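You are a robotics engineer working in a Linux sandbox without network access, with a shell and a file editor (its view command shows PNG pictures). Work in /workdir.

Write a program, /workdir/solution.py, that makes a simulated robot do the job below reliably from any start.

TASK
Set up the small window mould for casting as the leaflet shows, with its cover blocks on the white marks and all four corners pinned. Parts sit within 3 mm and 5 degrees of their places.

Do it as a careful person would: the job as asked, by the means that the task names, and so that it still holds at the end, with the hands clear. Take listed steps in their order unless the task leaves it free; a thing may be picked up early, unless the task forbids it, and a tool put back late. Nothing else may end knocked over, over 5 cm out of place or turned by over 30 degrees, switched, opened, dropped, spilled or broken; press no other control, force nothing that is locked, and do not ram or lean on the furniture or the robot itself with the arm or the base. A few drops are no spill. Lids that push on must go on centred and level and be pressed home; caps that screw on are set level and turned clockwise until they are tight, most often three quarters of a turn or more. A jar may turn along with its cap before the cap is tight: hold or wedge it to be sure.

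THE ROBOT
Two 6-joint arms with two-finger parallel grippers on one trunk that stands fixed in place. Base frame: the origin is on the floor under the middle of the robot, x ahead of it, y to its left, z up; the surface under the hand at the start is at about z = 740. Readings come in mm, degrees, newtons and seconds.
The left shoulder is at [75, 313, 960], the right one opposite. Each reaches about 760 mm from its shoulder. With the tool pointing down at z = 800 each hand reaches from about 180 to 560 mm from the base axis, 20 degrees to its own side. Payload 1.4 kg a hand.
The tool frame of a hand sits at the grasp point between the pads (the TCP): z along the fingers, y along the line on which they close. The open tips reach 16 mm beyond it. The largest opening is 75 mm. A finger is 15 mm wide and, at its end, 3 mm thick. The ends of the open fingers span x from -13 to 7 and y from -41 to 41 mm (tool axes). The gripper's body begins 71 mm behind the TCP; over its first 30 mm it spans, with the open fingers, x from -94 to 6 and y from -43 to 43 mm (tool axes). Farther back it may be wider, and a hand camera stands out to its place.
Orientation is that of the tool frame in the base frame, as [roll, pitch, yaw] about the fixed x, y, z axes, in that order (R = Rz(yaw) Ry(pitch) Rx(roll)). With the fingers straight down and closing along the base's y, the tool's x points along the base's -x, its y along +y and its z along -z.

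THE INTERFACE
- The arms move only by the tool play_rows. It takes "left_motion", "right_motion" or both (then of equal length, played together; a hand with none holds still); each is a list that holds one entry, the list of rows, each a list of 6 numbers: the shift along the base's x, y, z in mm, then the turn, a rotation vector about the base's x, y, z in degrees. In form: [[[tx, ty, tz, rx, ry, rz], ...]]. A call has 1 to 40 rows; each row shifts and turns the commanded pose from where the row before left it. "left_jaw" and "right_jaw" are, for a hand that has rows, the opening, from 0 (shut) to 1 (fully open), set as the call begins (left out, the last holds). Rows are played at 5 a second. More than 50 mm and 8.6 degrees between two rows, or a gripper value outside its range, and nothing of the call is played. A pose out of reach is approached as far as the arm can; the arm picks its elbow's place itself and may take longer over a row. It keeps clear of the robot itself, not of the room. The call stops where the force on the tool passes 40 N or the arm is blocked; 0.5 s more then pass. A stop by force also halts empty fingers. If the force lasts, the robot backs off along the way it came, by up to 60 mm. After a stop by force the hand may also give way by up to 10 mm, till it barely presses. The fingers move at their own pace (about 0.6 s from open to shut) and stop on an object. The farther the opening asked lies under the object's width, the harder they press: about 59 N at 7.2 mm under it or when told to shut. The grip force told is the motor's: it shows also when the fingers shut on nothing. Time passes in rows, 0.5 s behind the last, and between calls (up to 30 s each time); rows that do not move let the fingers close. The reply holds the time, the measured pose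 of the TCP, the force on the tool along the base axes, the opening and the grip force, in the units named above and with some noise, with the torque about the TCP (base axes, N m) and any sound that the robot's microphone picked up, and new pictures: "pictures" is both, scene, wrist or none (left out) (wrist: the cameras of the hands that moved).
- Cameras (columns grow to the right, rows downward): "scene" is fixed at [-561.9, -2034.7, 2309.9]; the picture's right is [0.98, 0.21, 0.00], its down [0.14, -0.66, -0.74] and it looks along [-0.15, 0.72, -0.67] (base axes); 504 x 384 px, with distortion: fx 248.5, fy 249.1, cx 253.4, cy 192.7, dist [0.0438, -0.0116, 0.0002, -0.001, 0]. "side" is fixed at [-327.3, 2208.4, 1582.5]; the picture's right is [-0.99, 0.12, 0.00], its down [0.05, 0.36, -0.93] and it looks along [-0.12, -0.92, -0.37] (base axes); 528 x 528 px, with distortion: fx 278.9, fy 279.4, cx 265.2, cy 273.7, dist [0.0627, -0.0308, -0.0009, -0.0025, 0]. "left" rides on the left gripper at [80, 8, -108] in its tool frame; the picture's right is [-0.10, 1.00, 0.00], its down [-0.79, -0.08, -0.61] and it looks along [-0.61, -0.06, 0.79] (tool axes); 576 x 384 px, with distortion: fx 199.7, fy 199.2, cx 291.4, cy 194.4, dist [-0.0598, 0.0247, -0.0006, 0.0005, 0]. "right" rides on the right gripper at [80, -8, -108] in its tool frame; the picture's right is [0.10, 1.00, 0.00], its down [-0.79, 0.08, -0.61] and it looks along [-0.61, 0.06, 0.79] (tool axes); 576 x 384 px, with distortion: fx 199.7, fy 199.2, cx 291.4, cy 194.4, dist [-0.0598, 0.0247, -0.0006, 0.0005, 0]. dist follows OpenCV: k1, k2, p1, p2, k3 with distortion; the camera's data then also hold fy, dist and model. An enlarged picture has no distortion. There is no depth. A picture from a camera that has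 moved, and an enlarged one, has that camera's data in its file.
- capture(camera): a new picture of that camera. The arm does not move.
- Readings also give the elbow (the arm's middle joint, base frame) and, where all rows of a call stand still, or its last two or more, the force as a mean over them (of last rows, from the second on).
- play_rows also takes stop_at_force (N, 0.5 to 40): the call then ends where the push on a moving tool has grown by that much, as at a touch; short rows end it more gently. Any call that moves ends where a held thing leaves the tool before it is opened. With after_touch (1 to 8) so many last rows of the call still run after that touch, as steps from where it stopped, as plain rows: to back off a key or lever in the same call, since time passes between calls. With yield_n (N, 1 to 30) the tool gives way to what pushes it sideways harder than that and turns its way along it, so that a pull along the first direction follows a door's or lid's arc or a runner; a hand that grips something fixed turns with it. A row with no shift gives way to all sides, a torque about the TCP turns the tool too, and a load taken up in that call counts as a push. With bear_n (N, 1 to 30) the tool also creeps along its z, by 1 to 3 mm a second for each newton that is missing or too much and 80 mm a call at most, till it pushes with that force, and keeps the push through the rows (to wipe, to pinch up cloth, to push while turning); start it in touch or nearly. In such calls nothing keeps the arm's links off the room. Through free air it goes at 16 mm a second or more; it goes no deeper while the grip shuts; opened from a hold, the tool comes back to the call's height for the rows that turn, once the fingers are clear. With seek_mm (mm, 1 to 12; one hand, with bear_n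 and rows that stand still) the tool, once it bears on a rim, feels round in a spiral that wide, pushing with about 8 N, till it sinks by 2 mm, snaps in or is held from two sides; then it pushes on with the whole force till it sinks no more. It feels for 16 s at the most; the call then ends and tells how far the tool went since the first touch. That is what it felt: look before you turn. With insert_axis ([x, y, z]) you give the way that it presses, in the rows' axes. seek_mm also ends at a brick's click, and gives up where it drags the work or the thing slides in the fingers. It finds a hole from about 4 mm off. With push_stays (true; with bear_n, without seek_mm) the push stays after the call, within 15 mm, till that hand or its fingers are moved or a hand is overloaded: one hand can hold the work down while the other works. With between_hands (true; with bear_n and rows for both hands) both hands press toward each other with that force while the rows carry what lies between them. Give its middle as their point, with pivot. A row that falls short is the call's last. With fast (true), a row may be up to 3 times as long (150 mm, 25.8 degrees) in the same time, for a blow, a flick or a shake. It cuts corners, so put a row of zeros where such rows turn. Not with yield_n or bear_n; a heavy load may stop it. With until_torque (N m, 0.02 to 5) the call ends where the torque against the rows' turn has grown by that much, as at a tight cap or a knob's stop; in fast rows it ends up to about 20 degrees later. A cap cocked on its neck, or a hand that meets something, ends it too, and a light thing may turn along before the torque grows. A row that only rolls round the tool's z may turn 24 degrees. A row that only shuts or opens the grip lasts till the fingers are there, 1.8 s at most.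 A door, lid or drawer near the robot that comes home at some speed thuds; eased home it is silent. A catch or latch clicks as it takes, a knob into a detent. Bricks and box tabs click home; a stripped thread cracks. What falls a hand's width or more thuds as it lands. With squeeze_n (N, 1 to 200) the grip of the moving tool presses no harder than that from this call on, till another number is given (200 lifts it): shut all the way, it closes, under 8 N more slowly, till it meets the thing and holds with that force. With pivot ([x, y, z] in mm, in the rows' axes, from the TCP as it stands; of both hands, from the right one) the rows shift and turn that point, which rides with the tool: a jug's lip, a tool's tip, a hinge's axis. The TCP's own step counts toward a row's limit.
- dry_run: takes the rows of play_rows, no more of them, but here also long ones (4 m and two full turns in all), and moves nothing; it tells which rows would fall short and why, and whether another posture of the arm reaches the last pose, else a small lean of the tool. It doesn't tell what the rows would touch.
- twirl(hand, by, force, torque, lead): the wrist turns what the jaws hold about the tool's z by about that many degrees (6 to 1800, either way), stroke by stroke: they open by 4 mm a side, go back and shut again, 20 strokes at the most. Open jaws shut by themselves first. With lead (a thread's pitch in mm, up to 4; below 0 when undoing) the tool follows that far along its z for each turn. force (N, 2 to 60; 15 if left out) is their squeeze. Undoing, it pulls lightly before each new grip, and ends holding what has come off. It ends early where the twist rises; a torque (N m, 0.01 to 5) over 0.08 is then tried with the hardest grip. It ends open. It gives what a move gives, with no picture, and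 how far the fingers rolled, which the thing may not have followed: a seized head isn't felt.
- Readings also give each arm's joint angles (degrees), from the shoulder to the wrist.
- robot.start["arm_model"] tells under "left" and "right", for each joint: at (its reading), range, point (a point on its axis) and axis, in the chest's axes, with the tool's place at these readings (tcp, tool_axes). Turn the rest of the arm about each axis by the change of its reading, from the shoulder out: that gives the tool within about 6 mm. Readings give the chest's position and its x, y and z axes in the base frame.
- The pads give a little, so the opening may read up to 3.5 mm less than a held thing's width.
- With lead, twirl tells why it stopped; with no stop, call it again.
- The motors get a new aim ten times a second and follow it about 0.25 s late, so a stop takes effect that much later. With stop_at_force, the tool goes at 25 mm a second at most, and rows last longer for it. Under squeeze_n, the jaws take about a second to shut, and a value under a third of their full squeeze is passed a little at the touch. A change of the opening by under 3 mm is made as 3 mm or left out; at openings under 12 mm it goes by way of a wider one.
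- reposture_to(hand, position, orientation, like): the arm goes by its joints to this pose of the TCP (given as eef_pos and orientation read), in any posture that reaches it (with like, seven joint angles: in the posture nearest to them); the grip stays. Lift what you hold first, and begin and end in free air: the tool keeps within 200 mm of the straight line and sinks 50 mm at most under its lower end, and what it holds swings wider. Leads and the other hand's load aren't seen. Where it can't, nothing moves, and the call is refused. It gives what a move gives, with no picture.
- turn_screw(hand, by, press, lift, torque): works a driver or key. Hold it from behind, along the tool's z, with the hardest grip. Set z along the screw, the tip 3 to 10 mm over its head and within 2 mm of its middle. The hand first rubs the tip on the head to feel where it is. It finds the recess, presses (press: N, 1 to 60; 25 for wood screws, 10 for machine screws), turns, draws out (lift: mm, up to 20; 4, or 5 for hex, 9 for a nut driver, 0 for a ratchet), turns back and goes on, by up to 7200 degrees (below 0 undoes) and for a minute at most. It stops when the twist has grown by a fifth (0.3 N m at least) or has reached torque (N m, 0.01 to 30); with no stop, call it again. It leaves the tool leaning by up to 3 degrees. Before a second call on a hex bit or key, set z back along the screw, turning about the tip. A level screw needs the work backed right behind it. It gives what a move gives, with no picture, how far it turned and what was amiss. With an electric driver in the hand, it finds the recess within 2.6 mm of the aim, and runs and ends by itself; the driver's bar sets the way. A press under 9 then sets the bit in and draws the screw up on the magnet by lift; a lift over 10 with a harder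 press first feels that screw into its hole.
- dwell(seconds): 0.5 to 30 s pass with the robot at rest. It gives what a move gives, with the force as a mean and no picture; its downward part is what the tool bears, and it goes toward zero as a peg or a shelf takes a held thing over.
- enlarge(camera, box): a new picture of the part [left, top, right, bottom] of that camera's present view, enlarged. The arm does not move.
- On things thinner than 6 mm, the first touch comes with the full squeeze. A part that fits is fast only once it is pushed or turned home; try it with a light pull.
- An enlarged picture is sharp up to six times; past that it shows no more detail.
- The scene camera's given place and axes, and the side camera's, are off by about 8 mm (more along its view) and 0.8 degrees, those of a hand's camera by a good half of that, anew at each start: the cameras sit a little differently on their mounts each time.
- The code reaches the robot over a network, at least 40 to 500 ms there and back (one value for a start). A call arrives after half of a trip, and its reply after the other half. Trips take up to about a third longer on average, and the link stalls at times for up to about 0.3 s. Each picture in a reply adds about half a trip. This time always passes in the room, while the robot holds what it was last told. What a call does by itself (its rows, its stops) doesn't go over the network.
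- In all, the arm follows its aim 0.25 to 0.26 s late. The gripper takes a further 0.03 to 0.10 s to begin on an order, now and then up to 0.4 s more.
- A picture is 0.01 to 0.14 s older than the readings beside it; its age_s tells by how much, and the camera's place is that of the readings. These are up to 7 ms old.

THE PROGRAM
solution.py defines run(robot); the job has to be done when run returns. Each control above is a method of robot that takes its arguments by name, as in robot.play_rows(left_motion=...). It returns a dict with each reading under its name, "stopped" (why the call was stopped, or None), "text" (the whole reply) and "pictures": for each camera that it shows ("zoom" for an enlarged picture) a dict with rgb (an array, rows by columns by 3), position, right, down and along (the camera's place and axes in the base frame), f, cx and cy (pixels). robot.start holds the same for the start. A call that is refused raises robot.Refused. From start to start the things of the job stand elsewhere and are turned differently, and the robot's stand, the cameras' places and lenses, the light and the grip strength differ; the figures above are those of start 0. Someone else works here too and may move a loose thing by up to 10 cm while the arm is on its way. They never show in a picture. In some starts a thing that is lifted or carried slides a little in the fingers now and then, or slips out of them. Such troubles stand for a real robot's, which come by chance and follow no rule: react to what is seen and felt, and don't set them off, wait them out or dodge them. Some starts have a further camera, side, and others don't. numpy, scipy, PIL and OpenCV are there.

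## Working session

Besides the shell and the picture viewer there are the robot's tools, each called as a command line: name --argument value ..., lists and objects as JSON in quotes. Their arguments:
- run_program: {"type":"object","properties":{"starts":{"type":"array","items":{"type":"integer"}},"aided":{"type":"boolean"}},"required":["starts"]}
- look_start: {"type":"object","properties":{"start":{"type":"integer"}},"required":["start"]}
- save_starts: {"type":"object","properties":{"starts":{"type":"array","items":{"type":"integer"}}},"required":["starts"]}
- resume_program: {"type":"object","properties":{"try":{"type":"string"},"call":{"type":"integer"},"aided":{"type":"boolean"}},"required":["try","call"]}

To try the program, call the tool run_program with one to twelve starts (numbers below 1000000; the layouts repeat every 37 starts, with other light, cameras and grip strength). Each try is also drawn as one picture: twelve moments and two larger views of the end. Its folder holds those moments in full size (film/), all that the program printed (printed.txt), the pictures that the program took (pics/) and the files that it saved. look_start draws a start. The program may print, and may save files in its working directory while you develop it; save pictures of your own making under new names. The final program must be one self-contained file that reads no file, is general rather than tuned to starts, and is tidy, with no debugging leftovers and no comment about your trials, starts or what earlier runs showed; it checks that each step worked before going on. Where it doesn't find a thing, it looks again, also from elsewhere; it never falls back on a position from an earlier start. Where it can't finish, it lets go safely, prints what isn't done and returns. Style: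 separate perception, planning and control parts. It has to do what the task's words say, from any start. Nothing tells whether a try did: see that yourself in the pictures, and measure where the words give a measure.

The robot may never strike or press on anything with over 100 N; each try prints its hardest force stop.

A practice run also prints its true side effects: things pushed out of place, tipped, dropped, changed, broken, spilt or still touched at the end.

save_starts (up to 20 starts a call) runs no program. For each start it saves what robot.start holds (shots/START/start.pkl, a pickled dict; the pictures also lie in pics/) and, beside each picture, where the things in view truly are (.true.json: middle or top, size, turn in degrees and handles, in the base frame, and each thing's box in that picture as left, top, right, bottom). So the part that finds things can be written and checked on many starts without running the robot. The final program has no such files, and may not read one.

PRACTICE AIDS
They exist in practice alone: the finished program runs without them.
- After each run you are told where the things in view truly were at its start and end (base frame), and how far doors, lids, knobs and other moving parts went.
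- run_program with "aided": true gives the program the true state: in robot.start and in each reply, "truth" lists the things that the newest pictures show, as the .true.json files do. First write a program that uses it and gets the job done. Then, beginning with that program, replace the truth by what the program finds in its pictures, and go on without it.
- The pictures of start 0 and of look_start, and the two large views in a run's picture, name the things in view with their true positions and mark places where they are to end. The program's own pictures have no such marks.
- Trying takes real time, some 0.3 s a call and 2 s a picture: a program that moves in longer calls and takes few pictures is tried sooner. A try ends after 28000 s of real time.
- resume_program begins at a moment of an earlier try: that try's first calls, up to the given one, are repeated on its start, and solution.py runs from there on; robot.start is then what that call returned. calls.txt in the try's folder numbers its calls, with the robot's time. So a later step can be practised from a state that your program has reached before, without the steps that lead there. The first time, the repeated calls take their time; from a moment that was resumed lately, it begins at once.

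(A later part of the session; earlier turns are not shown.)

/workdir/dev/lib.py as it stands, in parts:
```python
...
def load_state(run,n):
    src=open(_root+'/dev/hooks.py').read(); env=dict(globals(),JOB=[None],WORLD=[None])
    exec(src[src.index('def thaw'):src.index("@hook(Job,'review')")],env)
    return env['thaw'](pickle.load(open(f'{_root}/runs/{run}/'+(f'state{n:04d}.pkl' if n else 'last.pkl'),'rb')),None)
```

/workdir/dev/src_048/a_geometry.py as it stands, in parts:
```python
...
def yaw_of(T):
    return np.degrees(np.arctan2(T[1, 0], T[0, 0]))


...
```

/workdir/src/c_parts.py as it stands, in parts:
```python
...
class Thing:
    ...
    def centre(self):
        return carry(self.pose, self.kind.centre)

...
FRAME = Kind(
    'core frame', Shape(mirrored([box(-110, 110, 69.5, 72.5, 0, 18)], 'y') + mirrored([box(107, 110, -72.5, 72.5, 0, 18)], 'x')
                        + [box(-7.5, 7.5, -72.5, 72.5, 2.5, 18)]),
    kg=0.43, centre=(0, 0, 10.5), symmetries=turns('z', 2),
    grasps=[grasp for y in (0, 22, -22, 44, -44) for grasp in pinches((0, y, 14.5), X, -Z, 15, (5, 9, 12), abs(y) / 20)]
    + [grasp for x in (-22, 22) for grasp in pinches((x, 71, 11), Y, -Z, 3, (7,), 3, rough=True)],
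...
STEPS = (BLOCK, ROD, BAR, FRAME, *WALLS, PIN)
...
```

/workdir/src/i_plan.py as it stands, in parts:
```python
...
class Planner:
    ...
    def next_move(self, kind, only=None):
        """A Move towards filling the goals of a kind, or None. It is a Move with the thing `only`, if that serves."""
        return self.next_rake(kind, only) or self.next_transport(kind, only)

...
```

```bash
cd /workdir && tail -32 src/g_chart.py; cat dev/rk.py; cat dev/ed.py; tail -12 runs/049_start77/log.txt | cut -c1-200; cat runs/049_start77/printed.txt | tail -5
```

```text
    guess, starts = wall.pose, [pose @ shift(slide) for pose in best for slide in (0, -11, 11, -22, 22, -35, 35)]
    fit, _ = best_fit(shots, wall, things, cov, starts)
    if fit.support < 0.6 or fit.score < 15:
        wall.pose = guess
    return wall.pose is not guess


def find_things(chart, kind, things, count, fallen=False, phantoms=()):
    """Up to `count` further things of a kind: guessed from the chart, confirmed by their edges.

    Guesses count less near phantoms, things that turned out not to be there.
    """
    guesses = [(score - 0.3 * sum(t.kind is kind and norm(t.centre - thing.centre) < 0.15 * kind.radius + 10 for t in phantoms), thing)
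               for score, thing in (strewn if fallen else laid_out)(chart, kind, things) if score > 0.25]
    fixtures, found, sure = [t for t in things if t.kind in (MOULD, SAMPLE, LEAFLET, PIN_BLOCK, kind)], [], []
    least = (0.9 if kind.small else 0.7) - 0.1 * fallen
    possible = ((score, thing) for score, thing in sorted(guesses, key=lambda guess: -guess[0])
                if any(is_possible(Thing(kind, pose), fixtures + sure, not fallen) for pose in rival_poses(thing)[::3]))
    for score, thing in itertools.islice(possible, count + 4 + 2 * fallen):
        shots = best_shots(chart.shots, thing, things)
        if shots and (not fallen or len(sure) < count - 2):
            cov = loose_spread(thing) if fallen else spread_of((2.5, 2.5, 0, 0, 0, 10) if kind.small else (5, 5, 0, 0, 0, 1))
            fit, _ = best_fit(shots, thing, things, cov, tumbled_poses(thing) if fallen else rival_poses(thing))
            if fit.count > 25 and fit.support > 0.35:
                found.append((fit.support + 0.5 * score, thing))
                sure += [thing] * int(found[-1][0] > least + 0.35 and fit.support > 0.75 * fallen)
                thing.dev = (fit.support, score)
    accepted = []
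    for merit, thing in sorted(found, key=lambda entry: -entry[0]):
        if merit > least and is_possible(thing, things + accepted, not fallen):
            accepted.append(thing)
    return accepted[:count]
# offline raking / dragging on recorded first states
import sys; sys.path.insert(0,'dev')
from p1 import *
import top
ims=[]
def with_offset(J,z4):
    for h in J.hands if z4 is not None else ():
        M=h.model; r,t=M.anchor(); M.x=M.x.copy(); M.x[9]=z4; M.offset=(forward('right',M.MIDDLE)-forward('right',M.MIDDLE+M._bend(M.MIDDLE,0.0)*(0,0,1,1,1,1)))[:3,3]
        M.robot_place=shift(*t-M.anchor()[1])@M.robot_place
def place(J,k,n=9):
    for t,g in list(zip(J.all_of(k),k.goals))[:n]: t.pose=g; t.goal=g
def trial(J,r):
    line=f'{r} c={[round(h.model.offset[0]) for h in J.hands]}'; extra=[]; first=[Thing(t.kind,t.pose) for t in J.things]; P=Planner(J); K=os.environ.get('K','BFP')
    def rake(due,kind):
        nonlocal line
        for _ in range(8):
            t0=time.time(); m=P.next_rake(due)
            if m is None: break
            T=m.end@m.grasp.tool
            if m.stroke is None: m.thing.pose=m.end; line+=f'\n   rod {m.hand.side} to {m.end[:2,3]} r{m.risk:.0f} {time.time()-t0:.0f}s'; continue
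            t=m.stroke.pushed; R=Raking(J,t); line+=f'\n   {kind.name} {t.centre[:2].round()} a{R.awkwardness(t.pose):.1f} '
            t.pose=R.outcomes(m.stroke)[0]; P.unrakable.clear()
            line+=f'{m.hand.side} r{m.risk:.0f} len{norm(m.stroke.motion[:3,3]):.0f} lean{180-lean_of(T):.0f} tilt{np.degrees(np.arcsin(abs(m.end[2,0]))):.0f} x{m.grasp.tool[0,3]:.0f} -> {t.centre[:2].round()} a{R.awkwardness(t.pose):.1f} {time.time()-t0:.0f}s'
            extra.extend([(Thing(m.thing.kind,m.end),(255,0,0)),(Thing(m.thing.kind,m.stroke.motion@m.end),(255,170,0)),(Thing(kind,t.pose),(0,160,0))])
        for t in P.unrakable:
            if t.kind is kind: line+=f'\n   {kind.name} {t.centre[:2].round()} a{Raking(J,t).awkwardness(t.pose):.1f} NONE'
    for t,g in zip([t for t in J.all_of(BLOCK) if not Raking(J,t).needed],BLOCK.goals): t.pose=g; t.goal=g
    if 'B' in K: rake(BLOCK,BLOCK)
    place(J,BLOCK)
    if 'P' in K: rake(ROD,PIN)
    for k in (ROD,BAR): place(J,k)
    if 'F' in K:
      for i in range(3):
        t0=time.time(); m=Planner(J).next_move(FRAME)
        if i or m is None or m.goal is None or m.risk>9: line+='\n   frame '+('NONE' if m is None else f'{m.hand.side} r{m.risk:.1f} lean{180-lean_of(m.start@m.grasp.tool):.0f} '+('DRAG' if m.stroke else 'goal' if m.goal is not None else 'stage'))+f' {time.time()-t0:.0f}s'
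        if m is None or m.goal is not None: break
        m.thing.pose=m.stroke.motion@m.thing.pose if m.stroke else m.end; extra.append((Thing(FRAME,m.thing.pose),(0,0,255)))
    print(line,flush=True); return top.draw(first,extra,title=r)
if __name__=='__main__':
  for r in sys.argv[1:]:
    J=load_state(r,int(sorted(glob.glob(f'runs/{r}/state*'))[0][-8:-4])); with_offset(J,float(os.environ['Z']) if 'Z' in os.environ else None)
    ims.append(trial(J,r))
  grid(ims,2,os.environ.get('OUT','pics/mont.png'))
def path(f): return f if f.startswith('dev/') else 'src/'+f+('' if f.endswith('.py') else '.py')
def sub(f,a,b):
    f=path(f); s=open(f).read(); assert s.count(a)==1,(f,a[:80],s.count(a)); open(f,'w').write(s.replace(a,b))
def cut(f,a,b,new):
    f=path(f); s=open(f).read(); i=s.index(a); j=s.index(b,i) if b else len(s); open(f,'w').write(s[:i]+new+s[j:])
      measure n160 sup0.99 sc-0 d[-0.1  0.1 -0.1  0.   0.   0. ] sig[1.  0.3 0.3] cam[ 0.  -0.1  0.2]
    settle 411 x1 [-0.5 -0.   0.1  0.2 -0.   0.1]
  picked 414 opening 11.4
    settle 417 x2 [ 0.  -0.7 -0.7 -0.3  0.4 -0. ]
    look 418 r fix[-0.3  0.2  0.3 -0.   0.   0. ]
    settle 419 x1 [-0.6  0.1  0.   0.1 -0.3  0. ]
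    settle 422 x2 [ 0.1  0.3 -1.  -0.1  0.3  0. ]
  lower 422 True [-0.1 -0.3  2.   0.1 -0.3 -0. ]
    look 428 r fix[-0.1 -0.8  0.8 -0.   0.2 -0.1]
      measure n376 sup0.84 sc-1 d[-0.7 -0.2 -0.  -0.   0.  -0.1] sig[0.7 0.1 0.3] cam[-0.  0.  0.]
  CHECK 428 off [-0.7 -0.2 -0. ] [0.7 0.1]
STATE 428 cpu 150
```

```bash
cd /workdir && export OMP_NUM_THREADS=1; cat > dev/t1.py <<'E'
from lib import *
import cProfile,pstats,time,signal
J=load_state('049_start77',428)
print([(t.kind.name,t.centre.round(),round(yaw_of(t.pose))) for t in J.things if t.goal is None])
def h(*a): raise KeyboardInterrupt
signal.signal(signal.SIGALRM,h); signal.alarm(200)
pr=cProfile.Profile(); pr.enable(); t=time.time()
try:
    m=J.planner.next_move(FRAME); print(m and (m.risk,m.hand.side,m.stroke))
except KeyboardInterrupt: print('timeout')
pr.disable(); print(time.time()-t)
pstats.Stats(pr).sort_stats('cumtime').print_stats(18)
E
cd dev && python t1.py 2>&1 | cut -c1-170 | tail -40
```

```text
[('trunk', array([-430.,    1., -746.]), 0), ('mould', array([0., 0., 0.]), 0), ('sample window', array([0., 0., 0.]), 0), ('half of the leaflet stand', array([ 0., 10., 
(np.float64(8.179114027333346), 'left', None)
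6.871088266372681
         365397 function calls (365396 primitive calls) in 6.871 seconds

   Ordered by: cumulative time
   List reduced from 222 to 18 due to restriction <18>

   ncalls  tottime  percall  cumtime  percall filename:lineno(function)
        1    0.000    0.000    6.871    6.871 /workdir/src/i_plan.py:348(next_move)
        1    0.000    0.000    6.871    6.871 /workdir/src/i_plan.py:352(next_transport)
        1    0.000    0.000    6.865    6.865 /workdir/src/i_plan.py:377(towards)
        1    0.000    0.000    6.776    6.776 /workdir/src/i_plan.py:391(detour)
        1    0.001    0.001    6.752    6.752 /workdir/src/i_plan.py:189(roundabout)
        1    1.713    1.713    5.595    5.595 /workdir/src/i_plan.py:83(free_places)
       25    2.921    0.117    3.533    0.141 /workdir/src/h_room.py:44(gaps)
      504    0.072    0.000    1.199    0.002 /workdir/src/i_plan.py:143(stand)
        1    0.006    0.006    1.130    1.130 /workdir/src/i_plan.py:162(by_way_of)
     1008    0.102    0.000    1.095    0.001 /workdir/src/i_plan.py:38(tool_risks)
     1028    0.053    0.000    0.672    0.001 /workdir/src/d_arm.py:134(_bent_joints)
     1008    0.009    0.000    0.671    0.001 /workdir/src/d_arm.py:170(rough_joints)
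    10865    0.350    0.000    0.350    0.000 {method 'reduce' of 'numpy.ufunc' objects}
     1028    0.143    0.000    0.330    0.000 /workdir/src/d_arm.py:50(backward)
     2188    0.214    0.000    0.214    0.000 {method 'nonzero' of 'numpy.ndarray' objects}
```

```bash
cd /workdir && ls -la runs/049_start77 | grep -v state | head -20; tail -5 runs/049_start77/calls.txt | cut -c1-250; cat runs/049_start77/printed.txt | head; ls -la --time-style=full-iso runs/049_start77/state04* runs/049_start*/log.txt; free -m; cat src/h_room.py
```

```text
total 4404
drwxr-xr-x   4 agent agent    4096 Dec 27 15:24 .
drwxr-xr-x 139 agent agent    4096 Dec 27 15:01 ..
-rw-r--r--   1 agent agent    9271 Jan  1  1970 calls.txt
drwxr-xr-x   2 agent agent    4096 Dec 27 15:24 film
-rw-r--r--   1 agent agent 1636640 Jan  1  1970 film.png
-rw-r--r--   1 agent agent   14166 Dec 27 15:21 log.txt
drwxr-xr-x   2 agent agent   12288 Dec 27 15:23 pics
-rw-r--r--   1 agent agent       0 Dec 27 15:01 printed.txt
-rw-r--r--   1 agent agent  167369 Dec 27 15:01 solution.py
424 1265.2 s play_rows
425 1268.9 s play_rows
426 1269.9 s play_rows
427 1270.1 s enlarge
428 1270.3 s enlarge
-rw-r--r-- 1 agent agent  30721 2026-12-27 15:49:40.369287733 +0000 runs/049_start100/log.txt
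-rw-r--r-- 1 agent agent  47978 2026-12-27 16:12:52.394956881 +0000 runs/049_start103/log.txt
-rw-r--r-- 1 agent agent  35470 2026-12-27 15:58:48.686737566 +0000 runs/049_start106/log.txt
-rw-r--r-- 1 agent agent  36997 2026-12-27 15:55:04.807626136 +0000 runs/049_start107/log.txt
-rw-r--r-- 1 agent agent  55886 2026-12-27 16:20:01.672371104 +0000 runs/049_start108/log.txt
-rw-r--r-- 1 agent agent  31972 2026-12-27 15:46:49.616423830 +0000 runs/049_start109/log.txt
-rw-r--r-- 1 agent agent  27726 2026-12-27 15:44:43.345180665 +0000 runs/049_start110/log.txt
-rw-r--r-- 1 agent agent  14166 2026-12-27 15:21:40.245641162 +0000 runs/049_start77/log.txt
-rw-r--r-- 1 agent agent 233335 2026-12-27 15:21:00.501641162 +0000 runs/049_start77/state0402.pkl
-rw-r--r-- 1 agent agent 235904 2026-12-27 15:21:40.237641162 +0000 runs/049_start77/state0428.pkl
-rw-r--r-- 1 agent agent  12687 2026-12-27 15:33:42.709641162 +0000 runs/049_start79/log.txt
-rw-r--r-- 1 agent agent  29804 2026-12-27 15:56:33.757235343 +0000 runs/049_start90/log.txt
-rw-r--r-- 1 agent agent  41117 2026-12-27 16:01:09.484673116 +0000 runs/049_start92/log.txt
-rw-r--r-- 1 agent agent  31014 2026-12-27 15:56:23.993641162 +0000 runs/049_start96/log.txt
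               total        used        free      shared  buff/cache   available
Mem:            3984         362        3546          13         325        3622
Swap:              0           0           0

# ============================================================================ planning: free space and routes

@functools.lru_cache(64)
def hand_balls(opening):
    """Spheres (x, y, z, radius) that fill the hand, in the tool's frame."""
    rows = ((13.5, 1.7, -5.5), (10.5, 2, -8), (6.5, 2.4, -10.5), (2, 2.8, -15), (-3, 3.2, -19), (-9, 4, -23), (-17, 5.3, -32),
            (-27, 8, -40), (-41, 11.5, -56), (-57, 14, -78))
    finger = [(x, r, z, r) for z, r, far in rows for x in np.linspace(far, 6.5 - r, 4 if z > 5 else 5)]
    finger += [(x, y, 15.5, 0) for x in (6, -6.5) for y in (0, 2.5)] + [(-84, y, -52, 10) for y in (5, 18)]
    finger = np.array(finger) + (0, opening / 2, 0, 0)
    body = [(x, y, -86, 19) for x in (-79, -56, -32, -9) for y in (-34, -11, 11, 34)]
    body += [(x, y, z, 9) for x in (-90, 2) for y in (-43, 43) for z in (-75, -97)]
    body += [(-44, 0, -125, 36), (-44, 0, -166, 45), (60, 0, -126, 14), (25, 0, -126, 14)]
    body += [(89, y, -124, 17) for y in (-16, 0, 16)]
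    return np.vstack([finger, finger * (1, -1, 1, 1), body])


def held_balls(kind, grip):
    return np.c_[carry(grip, kind.outline), np.zeros(len(kind.outline))]


def arm_boxes(model, q, opening):
    """An arm's upper arm, forearm and hand as (pose, boxes)."""
    links, half = link_frames(q), opening / 2
    hand = [[(-115, -75, -230), (127, 75, -58)], [(-95, -27 - half, -58), (10, 27 + half, -22)], [(-38, -11 - half, -22), (10, 11 + half, 18)]]
    return [(model.stand @ sided(model.side, links[1]), np.array([[(-55, -55, 0), (55, 55, 264)]])),
            (model.stand @ sided(model.side, links[2]), np.array([[(-115, -60, -60), (60, 60, 315)]])),
            (model.tool(q), np.array(hand))]


class Room:
    """Obstacles, as posed boxes over a level floor."""

    ROOMY = 34.0

    def __init__(self, posed_boxes, floor=TABLE):
        self.floor, self.boxes = floor, []
        for pose, boxes in posed_boxes:
            for low, high in boxes:
                corners = carry(pose, box(*np.c_[low, high].ravel()))
                self.boxes.append((inv(pose @ shift(*(low + high) / 2)), (high - low) / 2, corners.min(0), corners.max(0)))

    def gaps(self, poses, balls, cap=ROOMY, floor=True):
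        """For each pose, how far the spheres that ride on it stay from all obstacles, up to cap."""
        centres = (poses[:, :3, :3] @ balls[:, :3].T + poses[:, :3, 3:]).transpose(1, 0, 2).reshape(3, -1).astype(np.float32)
        radii = np.tile(balls[:, 3], len(poses)).astype(np.float32)
        gap = np.minimum(centres[2] - radii - (self.floor if floor else -np.inf), cap)
        lows, highs = centres - (radii + cap), centres + (radii + cap)
        least, most = lows.min(1), highs.max(1)
        for back, half, low, high in self.boxes:
            if (least < high).all() and (most > low).all():
                near = np.flatnonzero((lows[2] < high[2]) & (highs[0] > low[0]) & (lows[0] < high[0])
                                      & (highs[1] > low[1]) & (lows[1] < high[1]))
                outside = np.abs(carry(back, centres[:, near].T)) - half
                distance = norm(np.maximum(outside, 0), axis=1) + np.minimum(outside.max(1, initial=-99), 0)
                gap[near] = np.minimum(gap[near], distance - radii[near])
        return gap.reshape(len(poses), -1).min(1)


BODY = Room([(np.eye(4), TRUNK.boxes)])


def body_gaps(side, qs, balls, cap=Room.ROOMY):
    """How far the hand is from where its controller, which goes by the readings, halts it before the trunk."""
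    poses, gaps = forward(side, qs), np.full(len(qs), float(cap))
    near = poses[:, 0, 3] < 350
    if near.any():
        gaps[near] = BODY.gaps(poses[near], balls, cap + 8) - 8
    return gaps


def moved(poses, by):
    poses = np.array(poses)
    poses[..., :3, 3] += by
    return poses


def stride(poses, qs):
    """The size of the steps between neighbouring poses: mm, with turns counted in."""
    chord = norm(np.diff(poses[:, :3, :3], axis=0), axis=(1, 2)) / np.sqrt(8)
    return np.max([norm(np.diff(poses[:, :3, 3], axis=0), axis=1), 10 * np.degrees(np.arcsin(np.minimum(chord, 1))),
                   5 * np.abs(np.diff(qs, axis=0)).max(1)], axis=0)


def plan_route(hand, room, balls, goal, rng, least=4.0):
    """Joint readings from where the hand is to the goal readings, with the gap at each, or None.

    A lazily checked roadmap of poses around both ends and between them. Narrow stretches cost more,
    and so do, as the search goes on, the legs that are still unchecked.
    """
    ends = np.array([hand.q, goal])
    A, B = hand.tools(ends)

    def gaps_at(qs):
        return np.minimum(room.gaps(hand.tools(qs), balls), body_gaps(hand.side, qs, balls))

    least = min(least, gaps_at(ends).min() - 0.7)
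    for spread in (1.0, 2.5):
        vias = [moved(T, heading * length) for T in (A, B) for length in (35, 75, 130)
                for heading in (Z, X, -T[:3, 2], unit(X + Z), unit(X + Y + Z), unit(X - Y + Z))]
        vias += [moved(T, rng.normal(size=3) * (25, 25, 10)) for T in (A, B) for _ in range(int(8 * (spread - 1)))]
        for share in rng.uniform(size=int(16 * spread ** 2)):
            via = moved(stepped(A, step(A, B) * share), rng.normal(size=3) * (45, 45, 0) * spread)
            vias.append(moved(via, (0, 0, max(rng.uniform(90, 130 + 70 * spread) - via[2, 3], 0))))
        nodes = hand.joints(np.array(vias))
        nodes = nodes[hand.model.slack(nodes) > 2]
        nodes = np.vstack([ends, nodes[gaps_at(nodes) > least] if len(nodes) else nodes])
        places = hand.tools(nodes)[:, :3, 3]
        lengths = 15 + np.maximum(norm(places[:, None] - places, axis=2), 5 * np.abs(nodes[:, None] - nodes).max(2))
        costs, checked = np.full(lengths.shape, np.nan), {}
        for count in range(250):
            guess = np.where(np.isnan(costs), lengths * (1 + count / 10 + (count / 50) ** 3), costs)
            total, before = dijkstra(np.where(np.isfinite(guess), guess, 0), indices=1, return_predecessors=True)
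            if not np.isfinite(total[0]):
                break
            chain = [0]
            while chain[-1] != 1:
                chain.append(before[chain[-1]])
            legs = list(zip(chain, chain[1:]))
            fresh = [leg for leg in legs if leg not in checked]
            if not fresh:
                return tuple(np.concatenate([checked[leg][k] for leg in legs]) for k in (0, 1))
            i, j = fresh[-(count % 2)]
            qs = np.linspace(nodes[i], nodes[j], int(lengths[i, j] / 7) + 2)
            gaps = gaps_at(qs)
            checked[i, j], checked[j, i] = (qs, gaps), (qs[::-1], gaps[::-1])
            tight = np.mean(10 * (1 - gaps / Room.ROOMY) ** 2 + 70 * np.exp(-np.maximum(gaps, 0) / 5))
            costs[i, j] = costs[j, i] = lengths[i, j] * (1 + tight) if gaps.min() > least else np.inf
    return None


# ============================================================================ planning: where to look from

DOWN = np.diag([-1.0, 1.0, -1.0])


def tool_turn(yaw, lean, roll=0.0):
    """Fingers down, leaning forward by `lean` and sideways by `roll`, heading `yaw`."""
    return rot('z', yaw) @ rot('y', -lean) @ rot('x', roll) @ DOWN


def viewpoints(hand, room, targets, distances, rng, count=600, least=20.0):
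    """Random, reachable and free tool poses whose camera has one of the targets in front of the fingers."""
    shoulder, poses = hand.model.shoulder_place, []
    for target in targets[rng.integers(len(targets), size=count)]:
        heading = np.degrees(np.arctan2(*(target - shoulder)[1::-1]))
        R = tool_turn(heading + rng.uniform(-80, 80), rng.uniform(-35, 45), rng.normal() * 14)
        gaze = unit(np.array([rng.normal() * 0.25, rng.uniform(-0.6, -0.25), 1]))
        poses.append(frame(R, target - R @ carry(hand.model.seat, gaze * rng.uniform(*distances))))
    poses = np.array(poses)
    qs = hand.joints(poses)
    poses = poses[(slack(qs) > 7) & (qs[:, 2] > 42)]
    if len(poses):
        poses = poses[room.gaps(poses, hand_balls(40), cap=least + 1) > least]
    return poses[body_gaps(hand.side, hand.joints(poses), hand_balls(40), 9) > 8] if len(poses) else poses
```

```bash
cd /workdir && export OMP_NUM_THREADS=1; cat > dev/t1.py <<'E'
from lib import *
import resource,time
J=load_state('049_start77',428)
print({k.name:len(k.outline) for k in STEPS})
print(resource.getrusage(0).ru_maxrss/1e3)
t=time.time(); m=J.planner.next_move(FRAME); print(m and (m.risk,m.hand.side,m.stroke), time.time()-t)
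print(resource.getrusage(0).ru_maxrss/1e3)
E
cd dev && python t1.py 2>&1 | cut -c1-170 | tail -40; dmesg 2>/dev/null | tail -3; cat /sys/fs/cgroup/memory.events 2>/dev/null; cd ..; cat src/c_parts.py
```

```text
{'cover block': 71, 'ribbed rod': 25, 'grille bar': 200, 'core frame': 258, 'long wall': 97, 'short wall': 102, 'corner pin': 134}
99.868
(np.float64(8.179114027333346), 'left', None) 5.3225719928741455
460.6

def mirrored(solids, axes='xy'):
    flips = itertools.product(*[(1, -1) if axis in axes else (1,) for axis in 'xyz'])
    return [solid * flip for flip in flips for solid in solids]


def turns(axis, count):
    return [frame(rot(axis, 360 * i / count)) for i in range(count)]


Grasp = collections.namedtuple('Grasp', 'tool width rough cost')
Grasp.__doc__ = """The tool's pose in a thing's frame and the thing's width there. A rough grasp may turn the thing in the jaws."""
JAW_PLAY = 9.0
LEVEL = np.eye(3)


def pinches(point, across, down, width, depths, cost=0.0, leans=range(-54, 55, 6), rough=False):
    """Grasps that close along `across` on a point, which lies `depth` from the TCP towards the fingertips.

    A shallower hold costs more.
    """
    upright = np.c_[np.cross(across, down), across, down]
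    return [Grasp(frame(upright @ rot('y', lean), point) @ shift(0.5, 0, -depth), width, rough, cost + depth / 10)
            for lean, depth in itertools.product(leans, depths)]


class Kind:
    """What is known beforehand about one kind of thing.

    rests are its poses on a level surface at z = 0, the usual one first; after a fall it may be in one of `lies`.
    stored is its pose in its holder. painted is the part of its shape that has its colour and on which it rests.
    handles are further grasps, by which it can be dragged, used as a rake or taken up after a fall.
    goals are its places in the mould; from `entry` above them it first meets the mould, and `press` N seat it.
    colour is (hue, hue's half width, least and most saturation) against the bench's wood, see Shot.tint.
    """

    def __init__(self, name, shape, hull=None, kg=0.0, centre=(0, 0, 0), symmetries=(IDENTITY,), rests=(LEVEL,), falls=(),
                 stored=(), grasps=(), handles=(), goals=(), entry=0.0, press=0.0, squeeze=200, colour=None, painted=None):
        self.name, self.shape, self.kg, self.centre, self.colour = name, shape, kg, np.array(centre, float), colour
        self.boxes = np.array([(solid.min(0), solid.max(0)) for solid in hull or shape.solids])
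        self.symmetries, self.stored, self.painted = np.array(symmetries), list(stored), painted or shape
        self.lies = [frame(R, (0, 0, -(self.painted.corners @ R[2]).min())) for R in (*rests, *falls)]
        self.rests = self.lies[:len(rests)]
        self.middle = (self.painted.corners.min(0) + self.painted.corners.max(0)) / 2
        self.grasps, self.goals, self.entry, self.press, self.squeeze = list(grasps), list(goals), entry, press, squeeze
        self.handles = list(handles)
        self.radius = norm(shape.corners - self.centre, axis=1).max()
        self.small = self.radius < 50
        self.axes = np.eye(3) if len(symmetries) < 24 else np.eye(3)[[np.ptp(shape.corners, axis=0).argmax()]]
        self.outline = shape.points[np.unique((shape.points / max(self.radius / 12, 4)).round(), axis=0, return_index=True)[1]]


class Thing:
    """A thing in the room; `goal` is the place in the mould that it is in, `bound_for` one that it is on its way to."""

    def __init__(self, kind, pose):
        self.kind, self.pose, self.goal, self.bound_for = kind, pose, None, None

    @property
    def centre(self):
        return carry(self.pose, self.kind.centre)

    @property
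    def features(self):
        """Groups of points that tell best where the thing is: all of a small one, else its two ends."""
        points = self.kind.outline
        ends = [points] if self.kind.small else [points[side * points[:, 0] > points[:, 0].max() - 32] for side in (1, -1)]
        return [carry(self.pose, group) for group in ends]

    def misfit(self, pose):
        """By how many mm and degrees the thing is off a pose."""
        kind = self.kind
        cosines = ((kind.axes @ (pose @ kind.symmetries)[:, :3, :3].transpose(0, 2, 1)) * (kind.axes @ self.pose[:3, :3].T)).sum(2)
        off = carry(inv(pose), self.centre) - kind.centre
        return norm(off * (1, 0.5 if kind.shape.endless else 1, 0.6)), np.degrees(np.arccos(np.clip(cosines.min(1).max(), -1, 1)))


def mould_kind():
    """The pallet with its core. Its frame, on the plate's top with x away from the robot, is the world frame."""
    plate, ends = box(-149.8, 149.8, -184.8, 184.8, -4.6, 0), mirrored([box(-72.5, 72.5, 107.1, 110, 0, 31.9)], 'y')
    notches = (-66, -22, 22, 66)
    lefts = [[(-110, 19.3), (-110, 31.9)]] + [[(y + 6.5, 19.3), (y + 6.5, 28.9), (y + 8.5, 31.9)] for y in notches]
    rights = [[(y - 6.5, 19.3), (y - 6.5, 28.9), (y - 8.5, 31.9)] for y in notches] + [[(110, 19.3), (110, 31.9)]]
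    sides = [box(69.5, 72.5, -110, 110, 0, 19.3)] + [prism(a + b, 69.5, 72.5) for a, b in zip(lefts, rights)]
    post = np.vstack([box(59, 69, 96.5, 106.5, 0, 36), box(59, 65, 96.5, 102.5, 44, 44)[::2]])
    studs = mirrored([post, lathe(127.5, 110, [(0, 3.5), (11, 3.5), (16, 1.4)])])
    marks = [(x, y, 0.1) + np.array([(1, 1, 0), (1, -1, 0), (-1, -1, 0), (-1, 1, 0)]) * (16.1, 13.1, 0) for x, y in MARKS]
    return Kind('mould', Shape([plate] + ends + mirrored(sides, 'x') + studs, marks, spacing=1.5),
                hull=[plate] + ends + mirrored([box(69.5, 72.5, -110, 110, 0, 31.9)], 'x') + studs)


def round_bar(length, radius):
    return Shape([lathe(0, 0, [(-length / 2, radius), (length / 2, radius)])[:, [2, 0, 1]]], swell=0.3, endless=True)


X, Y, Z = np.eye(3)
TABLE, PLATE = -5.0, np.array([150, 185])
MARKS = np.array([(92.5, 100), (92.5, -100), (-92.5, -100), (-92.5, 100)])
MOULD = mould_kind()
TOPPLED = [rot('x', roll) for roll in (90, 60, 30, -45, -90)]

BLOCK = Kind(
    'cover block', Shape(mirrored([prism([(14, 0), (0, 0), (13, 17), (7, 17), (0, 8.9)], -10, 10)], 'y')),
    hull=[box(-10, 10, -14, 14, 0, 17)], kg=0.02, centre=(0, 0, 8), symmetries=turns('z', 2),
    rests=[LEVEL, rot('y', 90), rot('x', -93.4), rot('x', 180)],
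    grasps=[grasp for z in (8, 11) for y, across, width in ((0, X, 20), (8, X, 20), (-8, X, 20), (0, Y, 27))
            for grasp in pinches((0, y, z), across, -Z, width, (11.5, 13.5), abs(y) / 10)]
    + [grasp for y in (12, -12) for grasp in pinches((0, y, 12.5), X, -Z, 20, (13.5,), 1.6)]
    + [grasp for across, width in ((X, 20), (Y, 27))
       for grasp in pinches((0, 0, 8.5), across, Z, width, (12.5,), 0.5, range(-120, 121, 6))],
    goals=[flat(x, y, 0, 90) for x, y in MARKS], squeeze=20, colour=(139, 28, 0.035, 0.2))
ROD = Kind(
    'ribbed rod', round_bar(270, 2.8), kg=0.06, symmetries=[a @ b for a in turns('z', 2) for b in turns('x', 24)],
    stored=[shift(z=19)], grasps=pinches((0, 0, 0), Y, -Z, 6, (9, 12, 14)),
    handles=[grasp for x in (45, 100) for grasp in pinches((x, 0, 0), Y, -Z, 6, (9,), x / 200, range(-48, 49, 8))],
    goals=[flat(x, 0, 13.5, 90) for x in (92.5, -92.5)], entry=6.5, colour=(-25, 16, 0.08, 0.5))
BAR = Kind(
    'grille bar', round_bar(200, 6), kg=0.178, symmetries=ROD.symmetries,
    stored=[shift(z=22)], grasps=pinches((0, 0, 0), Y, -Z, 12, (8, 12, 14)),
    goals=[flat(0, y, 25.4) for y in (66, 22, -22, -66)], entry=12.5, colour=(130, 22, 0.055, 0.3))
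FRAME = Kind(
    'core frame', Shape(mirrored([box(-110, 110, 69.5, 72.5, 0, 18)], 'y') + mirrored([box(107, 110, -72.5, 72.5, 0, 18)], 'x')
                        + [box(-7.5, 7.5, -72.5, 72.5, 2.5, 18)]),
    kg=0.43, centre=(0, 0, 10.5), symmetries=turns('z', 2),
    grasps=[grasp for y in (0, 22, -22, 44, -44) for grasp in pinches((0, y, 14.5), X, -Z, 15, (5, 9, 12), abs(y) / 20)]
    + [grasp for x in (-22, 22) for grasp in pinches((x, 71, 11), Y, -Z, 3, (7,), 3, rough=True)],
    handles=[grasp for sign in (1, -1) for place, across in [((108.5, y, 11), X) for y in (-60, -52, -26, 0, 26, 52, 60)]
             + [((x, 71, 11), Y) for x in (-85, -35, 35, 85)] for grasp in pinches(place, sign * across, -Z, 3, (8,))],
    goals=[flat(0, 0, 31.9, 90)], entry=12.5, press=2, colour=(-86, 15, 0.11, 9))
BY_THE_FOOT = [grasp for across in (Z, -Z) for grasp in pinches((0, 16, 1.5), across, -Y, 3, (7, 11), 1, rough=True)]
ASTRIDE = [grasp for sign in (1, -1) for x in (0, 45, -45)
           for y, across, down, width in ((13, rot('x', 26) @ Z, rot('x', 26) @ -Y, 58), (1.5, Z, Y, 52))
           for grasp in pinches((x, y, 26), sign * across, down, width, (2, 8), 2 + abs(x) / 25, range(-48, 49, 12), rough=True)]
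LONG_WALL = Kind(
    'long wall', Shape([box(-176, 176, 0, 3, 0, 50), box(-176, 176, 0, 25, 0, 3)] + mirrored([box(151.3, 176, 0, 27, 47, 50)], 'x'),
                       bores=[(1, 110, 15, 0, 3, 4.4), (1, -110, 15, 0, 3, 4.4), (2, 164, 15, 47, 50, 4.7), (3, -164, 15, 47, 50, 4.7)]),
    kg=0.6, centre=(0, 5.7, 19), falls=TOPPLED, handles=ASTRIDE,
    grasps=[grasp for across in (Y, -Y) for grasp in pinches((0, 1.5, 41), across, -Z, 3, (2, 8, 12))] + BY_THE_FOOT,
    goals=[flat(112.5, 0, 0, -90), flat(-112.5, 0, 0, 90)], entry=16, press=2, colour=(125, 15, 0.16, 9))
SHORT_WALL = Kind(
    'short wall', Shape([box(-139.5, 139.5, 0, 26, 50, 53), box(-112, 112, 0, 3, 0, 50), box(-111, 111, 0, 26, 0, 3)],
                        bores=[(0, 127.5, 14, 50, 53, 4.6), (0, -127.5, 14, 50, 53, 4.6)]),
    kg=0.5, centre=(0, 7.8, 28), falls=TOPPLED, handles=ASTRIDE,
    grasps=[grasp for across in (Y, -Y) for grasp in pinches((0, 13, 51.5), across, -Z, 26, (2, 6, 10))] + BY_THE_FOOT,
    goals=[flat(0, 150, 0, 0), flat(0, -150, 0, 180)], entry=50, press=2, colour=(-161, 18, 0.08, 9))
PIN_HEAD = lathe(0, 0, [(29.5, 8.85), (45.7, 8.85)])
PIN_LEANS = np.outer((1, -1), (8, 24, 36, 40, 44, 48, 52, 56, 62, 70, 80, 90, 100, 110, 118, 124, 130, 135, 140)).ravel()
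PIN = Kind(
    'corner pin', Shape([PIN_HEAD, lathe(0, 0, [(0, 1.45), (8, 4), (29.5, 4)])], swell=0.3),
    kg=0.03, centre=(0, 0, 33), symmetries=turns('z', 24),
    rests=[rot('y', 90), rot('y', 180)], falls=[LEVEL], stored=[shift(z=4.5)],
    grasps=[grasp for depth, cost in ((10.5, 0), (12.5, 0.6), (14.5, 3)) for grasp in pinches((0, 0, 39.5), Y, -Z, 18, (depth,), cost, PIN_LEANS)]
    + [grasp for across in (Z, -Z) for grasp in pinches((0, 0, 22.85), across, X, 46, (11,), 3, rough=True)],
    goals=[flat(x, y, 23.5) for x in (127.5, -127.5) for y in (164, -164)], entry=29.5, press=7, squeeze=40,
    colour=(0, 11, 0.16, 9), painted=Shape([PIN_HEAD]))
WALLS = (LONG_WALL, SHORT_WALL)
STEPS = (BLOCK, ROD, BAR, FRAME, *WALLS, PIN)

RACK = Kind('bar rest', Shape(mirrored([box(62, 78, -110, 110, 0, 16)], 'x')),
            hull=mirrored([box(62, 78, -110, 110, 0, 23)], 'x') + [box(-62, 62, -84, 84, 0, 6)],
            centre=(0, 0, 8), symmetries=turns('z', 2), colour=(-56, 15, 0.06, 0.45))
PIN_BLOCK = Kind('pin block', Shape([box(-42, 42, -42, 42, 0, 34)]), centre=(0, 0, 17), symmetries=turns('z', 4),
                 colour=(-60, 18, 0.06, 0.5))
TRUNK = Kind('trunk', Shape([box(-160, 160, -435, 435, 797, 858)], spacing=3),
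             hull=[box(-160, 160, -435, 435, 797, 858), box(-70, 20, -50, 50, 858, 1500)]
             + mirrored([box(22, 98, 262, 338, 858, 915), box(10, 110, 250, 350, 915, 1000)], 'y'))
SAMPLE = Kind('sample window', Shape([box(335, 700, -620, -280, TABLE, 46)], spacing=50))
LEAFLET = Kind('half of the leaflet stand', Shape([box(388, 700, -170, 170, TABLE, 270)], spacing=50))
```

```bash
cd /workdir && for s in 106 90; do echo == $s; grep -v "^    " runs/049_start$s/log.txt | grep -v "^STATE\|picked\|lower\|CHECK" | cut -c1-190 | head -64; done
```

```text
== 106
  stock long wall [((72.0), (516.0), (0.92), (0.53)), ((6.0), (346.0), (0.88), (0.47))] 
  stock short wall [((-6.0), (227.0), (0.86), (0.58)), ((-19.0), (296.0), (0.8), (0.56))] 
  stock core frame [((279.0), (9.0), (0.9), (0.56))] 
  stock pin block [((210.0), (265.0), (0.94), (0.61))] 
  stock bar rest [((29.0), (-338.0), (0.49), (0.51))] 
  stock grille bar [((36.0), (-243.0), (0.91), (0.84)), ((29.0), (-320.0), (0.79), (0.84)), ((31.0), (-281.0), (0.74), (0.83)), ((28.0), (-358.0), (0.72), (0.84))] 
  stock ribbed rod [((24.0), (-395.0), (0.76), (0.72)), ((21.0), (-432.0), (0.73), (0.7))] 
  stock corner pin [((200.0), (171.0), (0.92), (0.88)), ((213.0), (347.0), (0.84), (0.67)), ((281.0), (235.0), (0.82), (0.69)), ((335.0), (194.0), (0.75), (0.8))] 
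  stock cover block [((283.0), (-172.0), (0.82), (0.87)), ((264.0), (-366.0), (0.87), (0.57)), ((199.0), (-518.0), (0.81), (0.63)), ((-1.0), (-497.0), (0.71), (0.74))] 
MOVE 75 cover block right risk9.8 [  -1. -497.] lean0 -> [-17.   1.] lean0 stage grip[-0.5  0.  14.5] askew0
MOVE 100 cover block left risk4.5 [-16.   1.] lean6 -> [ 92. 100.] lean6 goal grip[-0.2  0.  14.5] askew0
MOVE 132 cover block right risk10.6 [ 201. -520.] lean36 -> [-9.  9.] lean36 stage grip[ 1.3  0.  15.9] askew0
MOVE 156 cover block right risk4.5 [-10.   9.] lean6 -> [  92. -100.] lean6 goal grip[-0.2  0.  14.5] askew0
a cover block is off its place
MOVE 183 cover block right risk5.8 [  93. -102.] lean24 -> [  92. -100.] lean24 goal grip[ 8.  0. 13.] askew0
MOVE 217 cover block right risk12.0 [ 266. -367.] lean42 -> [-23. -24.] lean42 stage grip[ 1.5  0.  15.7] askew0
MOVE 243 cover block left risk5.4 [-22. -25.] lean18 -> [ -92. -100.] lean18 goal grip[-1.4  0.  16.4] askew0
  IDENT 286 cover block at [ 285. -173.    3.] z-axis [-0. -0.  1.]
MOVE 290 ribbed rod right risk7.6 [  25. -432.] lean16 -> [ 319. -267.] lean45 RAKE cover block [ 285. -173.] by [-96.  -3.] grip[-0.5  0.   9. ] askew0
RECOVER 307 [(None, False, 37.5), ('ribbed rod', False, 5.0)]
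  IDENT 325 ribbed rod at [  22. -432.   15.] z-axis [-0.  -0.3  1. ]
  stock cover block [((201.0), (-176.0), (0.79), (0.88))] FALLEN
  IDENT 339 cover block at [ 202. -176.    3.] z-axis [-0.  0.  1.]
MOVE 339 cover block right risk11.3 [ 202. -176.] lean24 -> [-12.  -0.] lean24 stage grip[ 0.7  0.  16.2] askew0
MOVE 368 cover block left risk5.1 [-13.  -0.] lean18 -> [-92. 100.] lean18 goal grip[ 0.4  0.  16.4] askew0
MOVE 395 ribbed rod right risk25.6 [  27. -394.] lean0 -> [  0. -22.] lean0 stage grip[-0.5  0.   9. ] askew0
MOVE 421 ribbed rod right risk21.9 [  23. -432.] lean16 -> [ 0. 22.] lean6 stage grip[-0.5  0.   9. ] askew0
  IDENT 453 corner pin at [339. 196.   4.] z-axis [ 0.2  1.  -0. ]
MOVE 457 ribbed rod left risk27.3 [  0. -23.] lean31 -> [316. 299.] lean30 RAKE corner pin [339. 196.] by [-38. -20.] grip[98.5  0.  22.9] askew0
RECOVER 476 [('ribbed rod', False, 5.0), (None, False, 23.8)]
  IDENT 499 ribbed rod at [  1. -24.  22.] z-axis [-0.  -0.5  0.9]
  stock corner pin [((302.0), (200.0), (0.85), (0.75))] FALLEN
  IDENT 514 corner pin at [301. 200.   4.] z-axis [ 0.2  1.  -0. ]
MOVE 519 ribbed rod right risk14.3 [  1. -24.] lean1 -> [-167.  -15.] lean0 stage grip[-0.5  0.  14. ] askew0
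STOP 528 stopped in row 27 (right hand): the held thing left the tool; the commanded pose is now the measured one
the right arm stopped: stopped in row 27 (right hand): the held thing left the tool; the commanded pose is now the measured one
RECOVER 528 [(None, False, 23.8), ('ribbed rod', True, 0.0)]
  stock ribbed rod [((-152.0), (49.0), (0.9), (0.68))] FALLEN
  IDENT 547 ribbed rod at [-151.   48.    0.] z-axis [-0.1  0.1  1. ]
REVIEW 550 cover block True [-1.  -0.4 -0. ] [1.  0.3]
REVIEW 554 cover block True [ 0.2 -1.3  0.1] [1.3 0.3]
MOVE 559 ribbed rod left risk4.3 [ 1. 23.] lean0 -> [-92.   0.] lean0 goal grip[-0.5  0.   9. ] askew0
REVIEW 586 cover block True [-1.2 -0.4 -0. ] [1.3 1. ]
REVIEW 590 cover block True [-0.2 -1.2  0. ] [1.2 0.4]
MOVE 608 ribbed rod left risk5.2 [-153.  -36.] lean31 -> [92.  0.] lean24 goal grip[-0.5  0.  14. ] askew0
a ribbed rod is not where it was
  stock ribbed rod [((-162.0), (17.0), (0.94), (0.76))] FALLEN
  IDENT 636 ribbed rod at [-161.  -10.   -7.] z-axis [ 0. -0.  1.]
no ribbed rod can be taken to its place
  stock ribbed rod [((-157.0), (37.0), (0.92), (0.69))] FALLEN
  IDENT 654 ribbed rod at [-162.   -9.   -5.] z-axis [0. 0. 1.]
no ribbed rod can be taken to its place
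  stock ribbed rod [((-157.0), (53.0), (0.87), (0.64))] FALLEN
  IDENT 672 ribbed rod at [-157.   54.   -1.] z-axis [ 0. -0.  1.]
MOVE 685 ribbed rod right risk19.3 [-157.   48.] lean15 -> [-168.  -42.] lean0 stage grip[-0.5  0.  14. ] askew0
STOP 694 stopped in row 6 (right hand): the held thing left the tool; the commanded pose is now the measured one
the right arm stopped: stopped in row 6 (right hand): the held thing left the tool; the commanded pose is now the measured one
RECOVER 694 [(None, False, 24.1), ('ribbed rod', True, 0.0)]
  stock ribbed rod [((-153.0), (-60.0), (0.94), (0.58))] FALLEN
  IDENT 712 ribbed rod at [-152.  -50.    1.] z-axis [-0. -0.  1.]
REVIEW 716 cover block True [-1.4 -0.4  0. ] [1.4 0.7]
REVIEW 720 cover block True [-0.1 -1.2  0.1] [1.2 0.5]
REVIEW 725 ribbed rod True [-0.6  0.6 -0. ] [0.6 0.4]
MOVE 729 ribbed rod left risk10.3 [-152.  -48.] lean27 -> [92.  0.] lean24 goal grip[-0.5  0.  14. ] askew0
== 90
  stock long wall [((15.0), (353.0), (0.78), (0.57)), ((49.0), (544.0), (0.75), (0.5))] 
  stock short wall [((-41.0), (217.0), (0.89), (0.72)), ((-40.0), (429.0), (0.87), (0.65))] 
  stock core frame [((264.0), (-68.0), (0.86), (0.57))] 
  stock pin block [((209.0), (266.0), (0.94), (0.71))] 
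  stock bar rest [((-39.0), (-318.0), (0.53), (0.57))] 
  stock grille bar [((-42.0), (-263.0), (0.8), (0.8)), ((-38.0), (-337.0), (0.73), (0.86)), ((-39.0), (-301.0), (0.71), (0.88)), ((-44.0), (-222.0), (0.7), (0.78))] 
  stock ribbed rod [((-36.0), (-412.0), (0.85), (0.72)), ((-36.0), (-377.0), (0.69), (0.74))] 
  stock corner pin [((266.0), (182.0), (0.92), (0.84)), ((318.0), (152.0), (0.91), (0.84)), ((4.0), (285.0), (0.78), (0.81)), ((176.0), (446.0), (0.67), (0.82))] 
  stock cover block [((288.0), (-267.0), (0.87), (0.81)), ((52.0), (-464.0), (0.85), (0.74)), ((218.0), (-443.0), (0.82), (0.74)), ((174.0), (-460.0), (0.74), (0.78))] 
MOVE 75 cover block right risk10.2 [  52. -464.] lean6 -> [-39. -65.] lean6 stage grip[-0.2  0.  14.5] askew0
MOVE 100 cover block left risk4.6 [-41. -64.] lean12 -> [ 92. 100.] lean12 goal grip[ 0.1  0.  16.4] askew0
MOVE 133 cover block right risk7.6 [ 219. -442.] lean36 -> [  92. -100.] lean36 goal grip[ 7.7  0.  11.2] askew0
MOVE 176 cover block right risk6.1 [ 174. -460.] lean48 -> [-92. 100.] lean48 goal grip[ 1.7  0.  15.5] askew0
a cover block is off its place
MOVE 210 cover block left risk4.9 [-91. 101.] lean24 -> [-92. 100.] lean24 goal grip[ 0.7  0.  16.2] askew0
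  IDENT 238 cover block at [ 289. -266.    3.] z-axis [-0. -0.  1.]
MOVE 242 ribbed rod right risk8.3 [ -31. -413.] lean16 -> [ 278. -158.] lean60 RAKE cover block [ 289. -266.] by [-145.  -59.] grip[-0.5  0.   9. ] askew0
RECOVER 258 [(None, False, 38.3), ('ribbed rod', False, 4.9)]
  IDENT 277 ribbed rod at [ -33. -412.   14.] z-axis [ 0.  -0.3  1. ]
  stock cover block [((154.0), (-314.0), (0.78), (0.9))] FALLEN
  IDENT 289 cover block at [ 155. -313.    3.] z-axis [-0. -0.  1.]
MOVE 289 cover block right risk10.8 [ 155. -313.] lean24 -> [-18.  -7.] lean24 stage grip[ 0.7  0.  16.2] askew0
MOVE 311 cover block left risk4.8 [-17.  -7.] lean24 -> [ -92. -100.] lean24 goal grip[ 0.7  0.  16.2] askew0
  IDENT 339 corner pin at [321. 151.   4.] z-axis [-0.8 -0.6 -0. ]
MOVE 343 ribbed rod left risk15.7 [ -36. -412.] lean45 -> [335. 253.] lean61 RAKE corner pin [321. 151.] by [-144.  -45.] grip[99.5  0.   9. ] askew0
the left hand finds no free way
RECOVER 351 [('ribbed rod', False, 4.9), (None, False, 44.8)]
  IDENT 372 ribbed rod at [ -33. -413.   14.] z-axis [-0.   0.7  0.7]
  stock corner pin [((317.0), (151.0), (0.93), (0.87))] FALLEN
  IDENT 387 corner pin at [319. 151.   4.] z-axis [-0.8 -0.6 -0. ]
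  IDENT 393 corner pin at [320. 150.   4.] z-axis [-0.8 -0.6 -0. ]
MOVE 397 ribbed rod left risk14.0 [ -37. -376.] lean34 -> [329. 264.] lean57 RAKE corner pin [320. 150.] by [-149.  -50.] grip[95.6  0.  36.6] askew0
the left hand finds no free way
RECOVER 406 [('ribbed rod', False, 4.9), (None, False, 44.8)]
  IDENT 425 ribbed rod at [ -33. -375.   15.] z-axis [-0.   0.5  0.9]
  stock corner pin [((322.0), (151.0), (0.92), (0.87))] FALLEN
  IDENT 440 corner pin at [320. 151.   4.] z-axis [-0.8 -0.6 -0. ]
  IDENT 446 corner pin at [321. 150.   4.] z-axis [-0.8 -0.6 -0. ]
MOVE 450 ribbed rod left risk17.2 [ -34. -415.] lean45 -> [325. 269.] lean62 RAKE corner pin [321. 150.] by [-146.  -54.] grip[99.5  0.   9. ] askew0
the left hand finds no free way
RECOVER 459 [('ribbed rod', False, 4.9), (None, False, 44.8)]
  IDENT 480 ribbed rod at [ -33. -412.   15.] z-axis [-0.   0.7  0.7]
  stock corner pin [((318.0), (152.0), (0.9), (0.88))] FALLEN
  IDENT 495 corner pin at [320. 151.   4.] z-axis [-0.8 -0.6 -0. ]
  IDENT 501 corner pin at [321. 151.   4.] z-axis [-0.8 -0.6 -0. ]
MOVE 505 ribbed rod left risk19.4 [ -35. -376.] lean34 -> [322. 271.] lean56 RAKE corner pin [321. 151.] by [-144.  -56.] grip[95.6  0.  36.6] askew0
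the left hand finds no free way
RECOVER 513 [('ribbed rod', False, 4.9), (None, False, 44.8)]
  IDENT 537 ribbed rod at [ -32. -376.   13.] z-axis [-0.   0.5  0.9]
  stock corner pin [((320.0), (151.0), (0.96), (0.85))] FALLEN
  IDENT 552 corner pin at [321. 151.   4.] z-axis [-0.8 -0.6 -0. ]
MOVE 557 ribbed rod left risk17.7 [ -33. -413.] lean47 -> [324. 269.] lean69 RAKE corner pin [321. 151.] by [-148.  -57.] grip[ 95.6   0.  -18.6] askew0
RECOVER 576 [('ribbed rod', False, 4.9), (None, False, 44.8)]
  IDENT 603 ribbed rod at [ -33. -414.   15.] z-axis [-0.   0.7  0.7]
  stock corner pin [((293.0), (178.0), (0.96), (0.79))] FALLEN
  IDENT 618 corner pin at [293. 178.   4.] z-axis [-0.7 -0.7 -0. ]
  IDENT 624 corner pin at [293. 178.   4.] z-axis [-0.7 -0.7 -0. ]
MOVE 628 ribbed rod right risk4.4 [ -35. -413.] lean0 -> [-92.   0.] lean15 goal grip[-0.5  0.  12. ] askew0
REVIEW 656 cover block True [ 0.7  0.6 -0.1] [0.9 0.2]
REVIEW 659 cover block True [ 0.3  0.2 -0. ] [0.3 0.3]
MOVE 667 ribbed rod left risk10.2 [ -35. -378.] lean51 -> [92.  0.] lean42 goal grip[-0.5  0.  14. ] askew0
REVIEW 694 cover block True [ 0.7 -0.2 -1. ] [0.9 0.4]
REVIEW 697 cover block True [ 0.3  0.2 -0. ] [0.3 0.3]
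MOVE 705 grille bar left risk3.9 [ -45. -223.] lean19 -> [  0. -22.] lean12 goal grip[-0.5  0.   8. ] askew0
```

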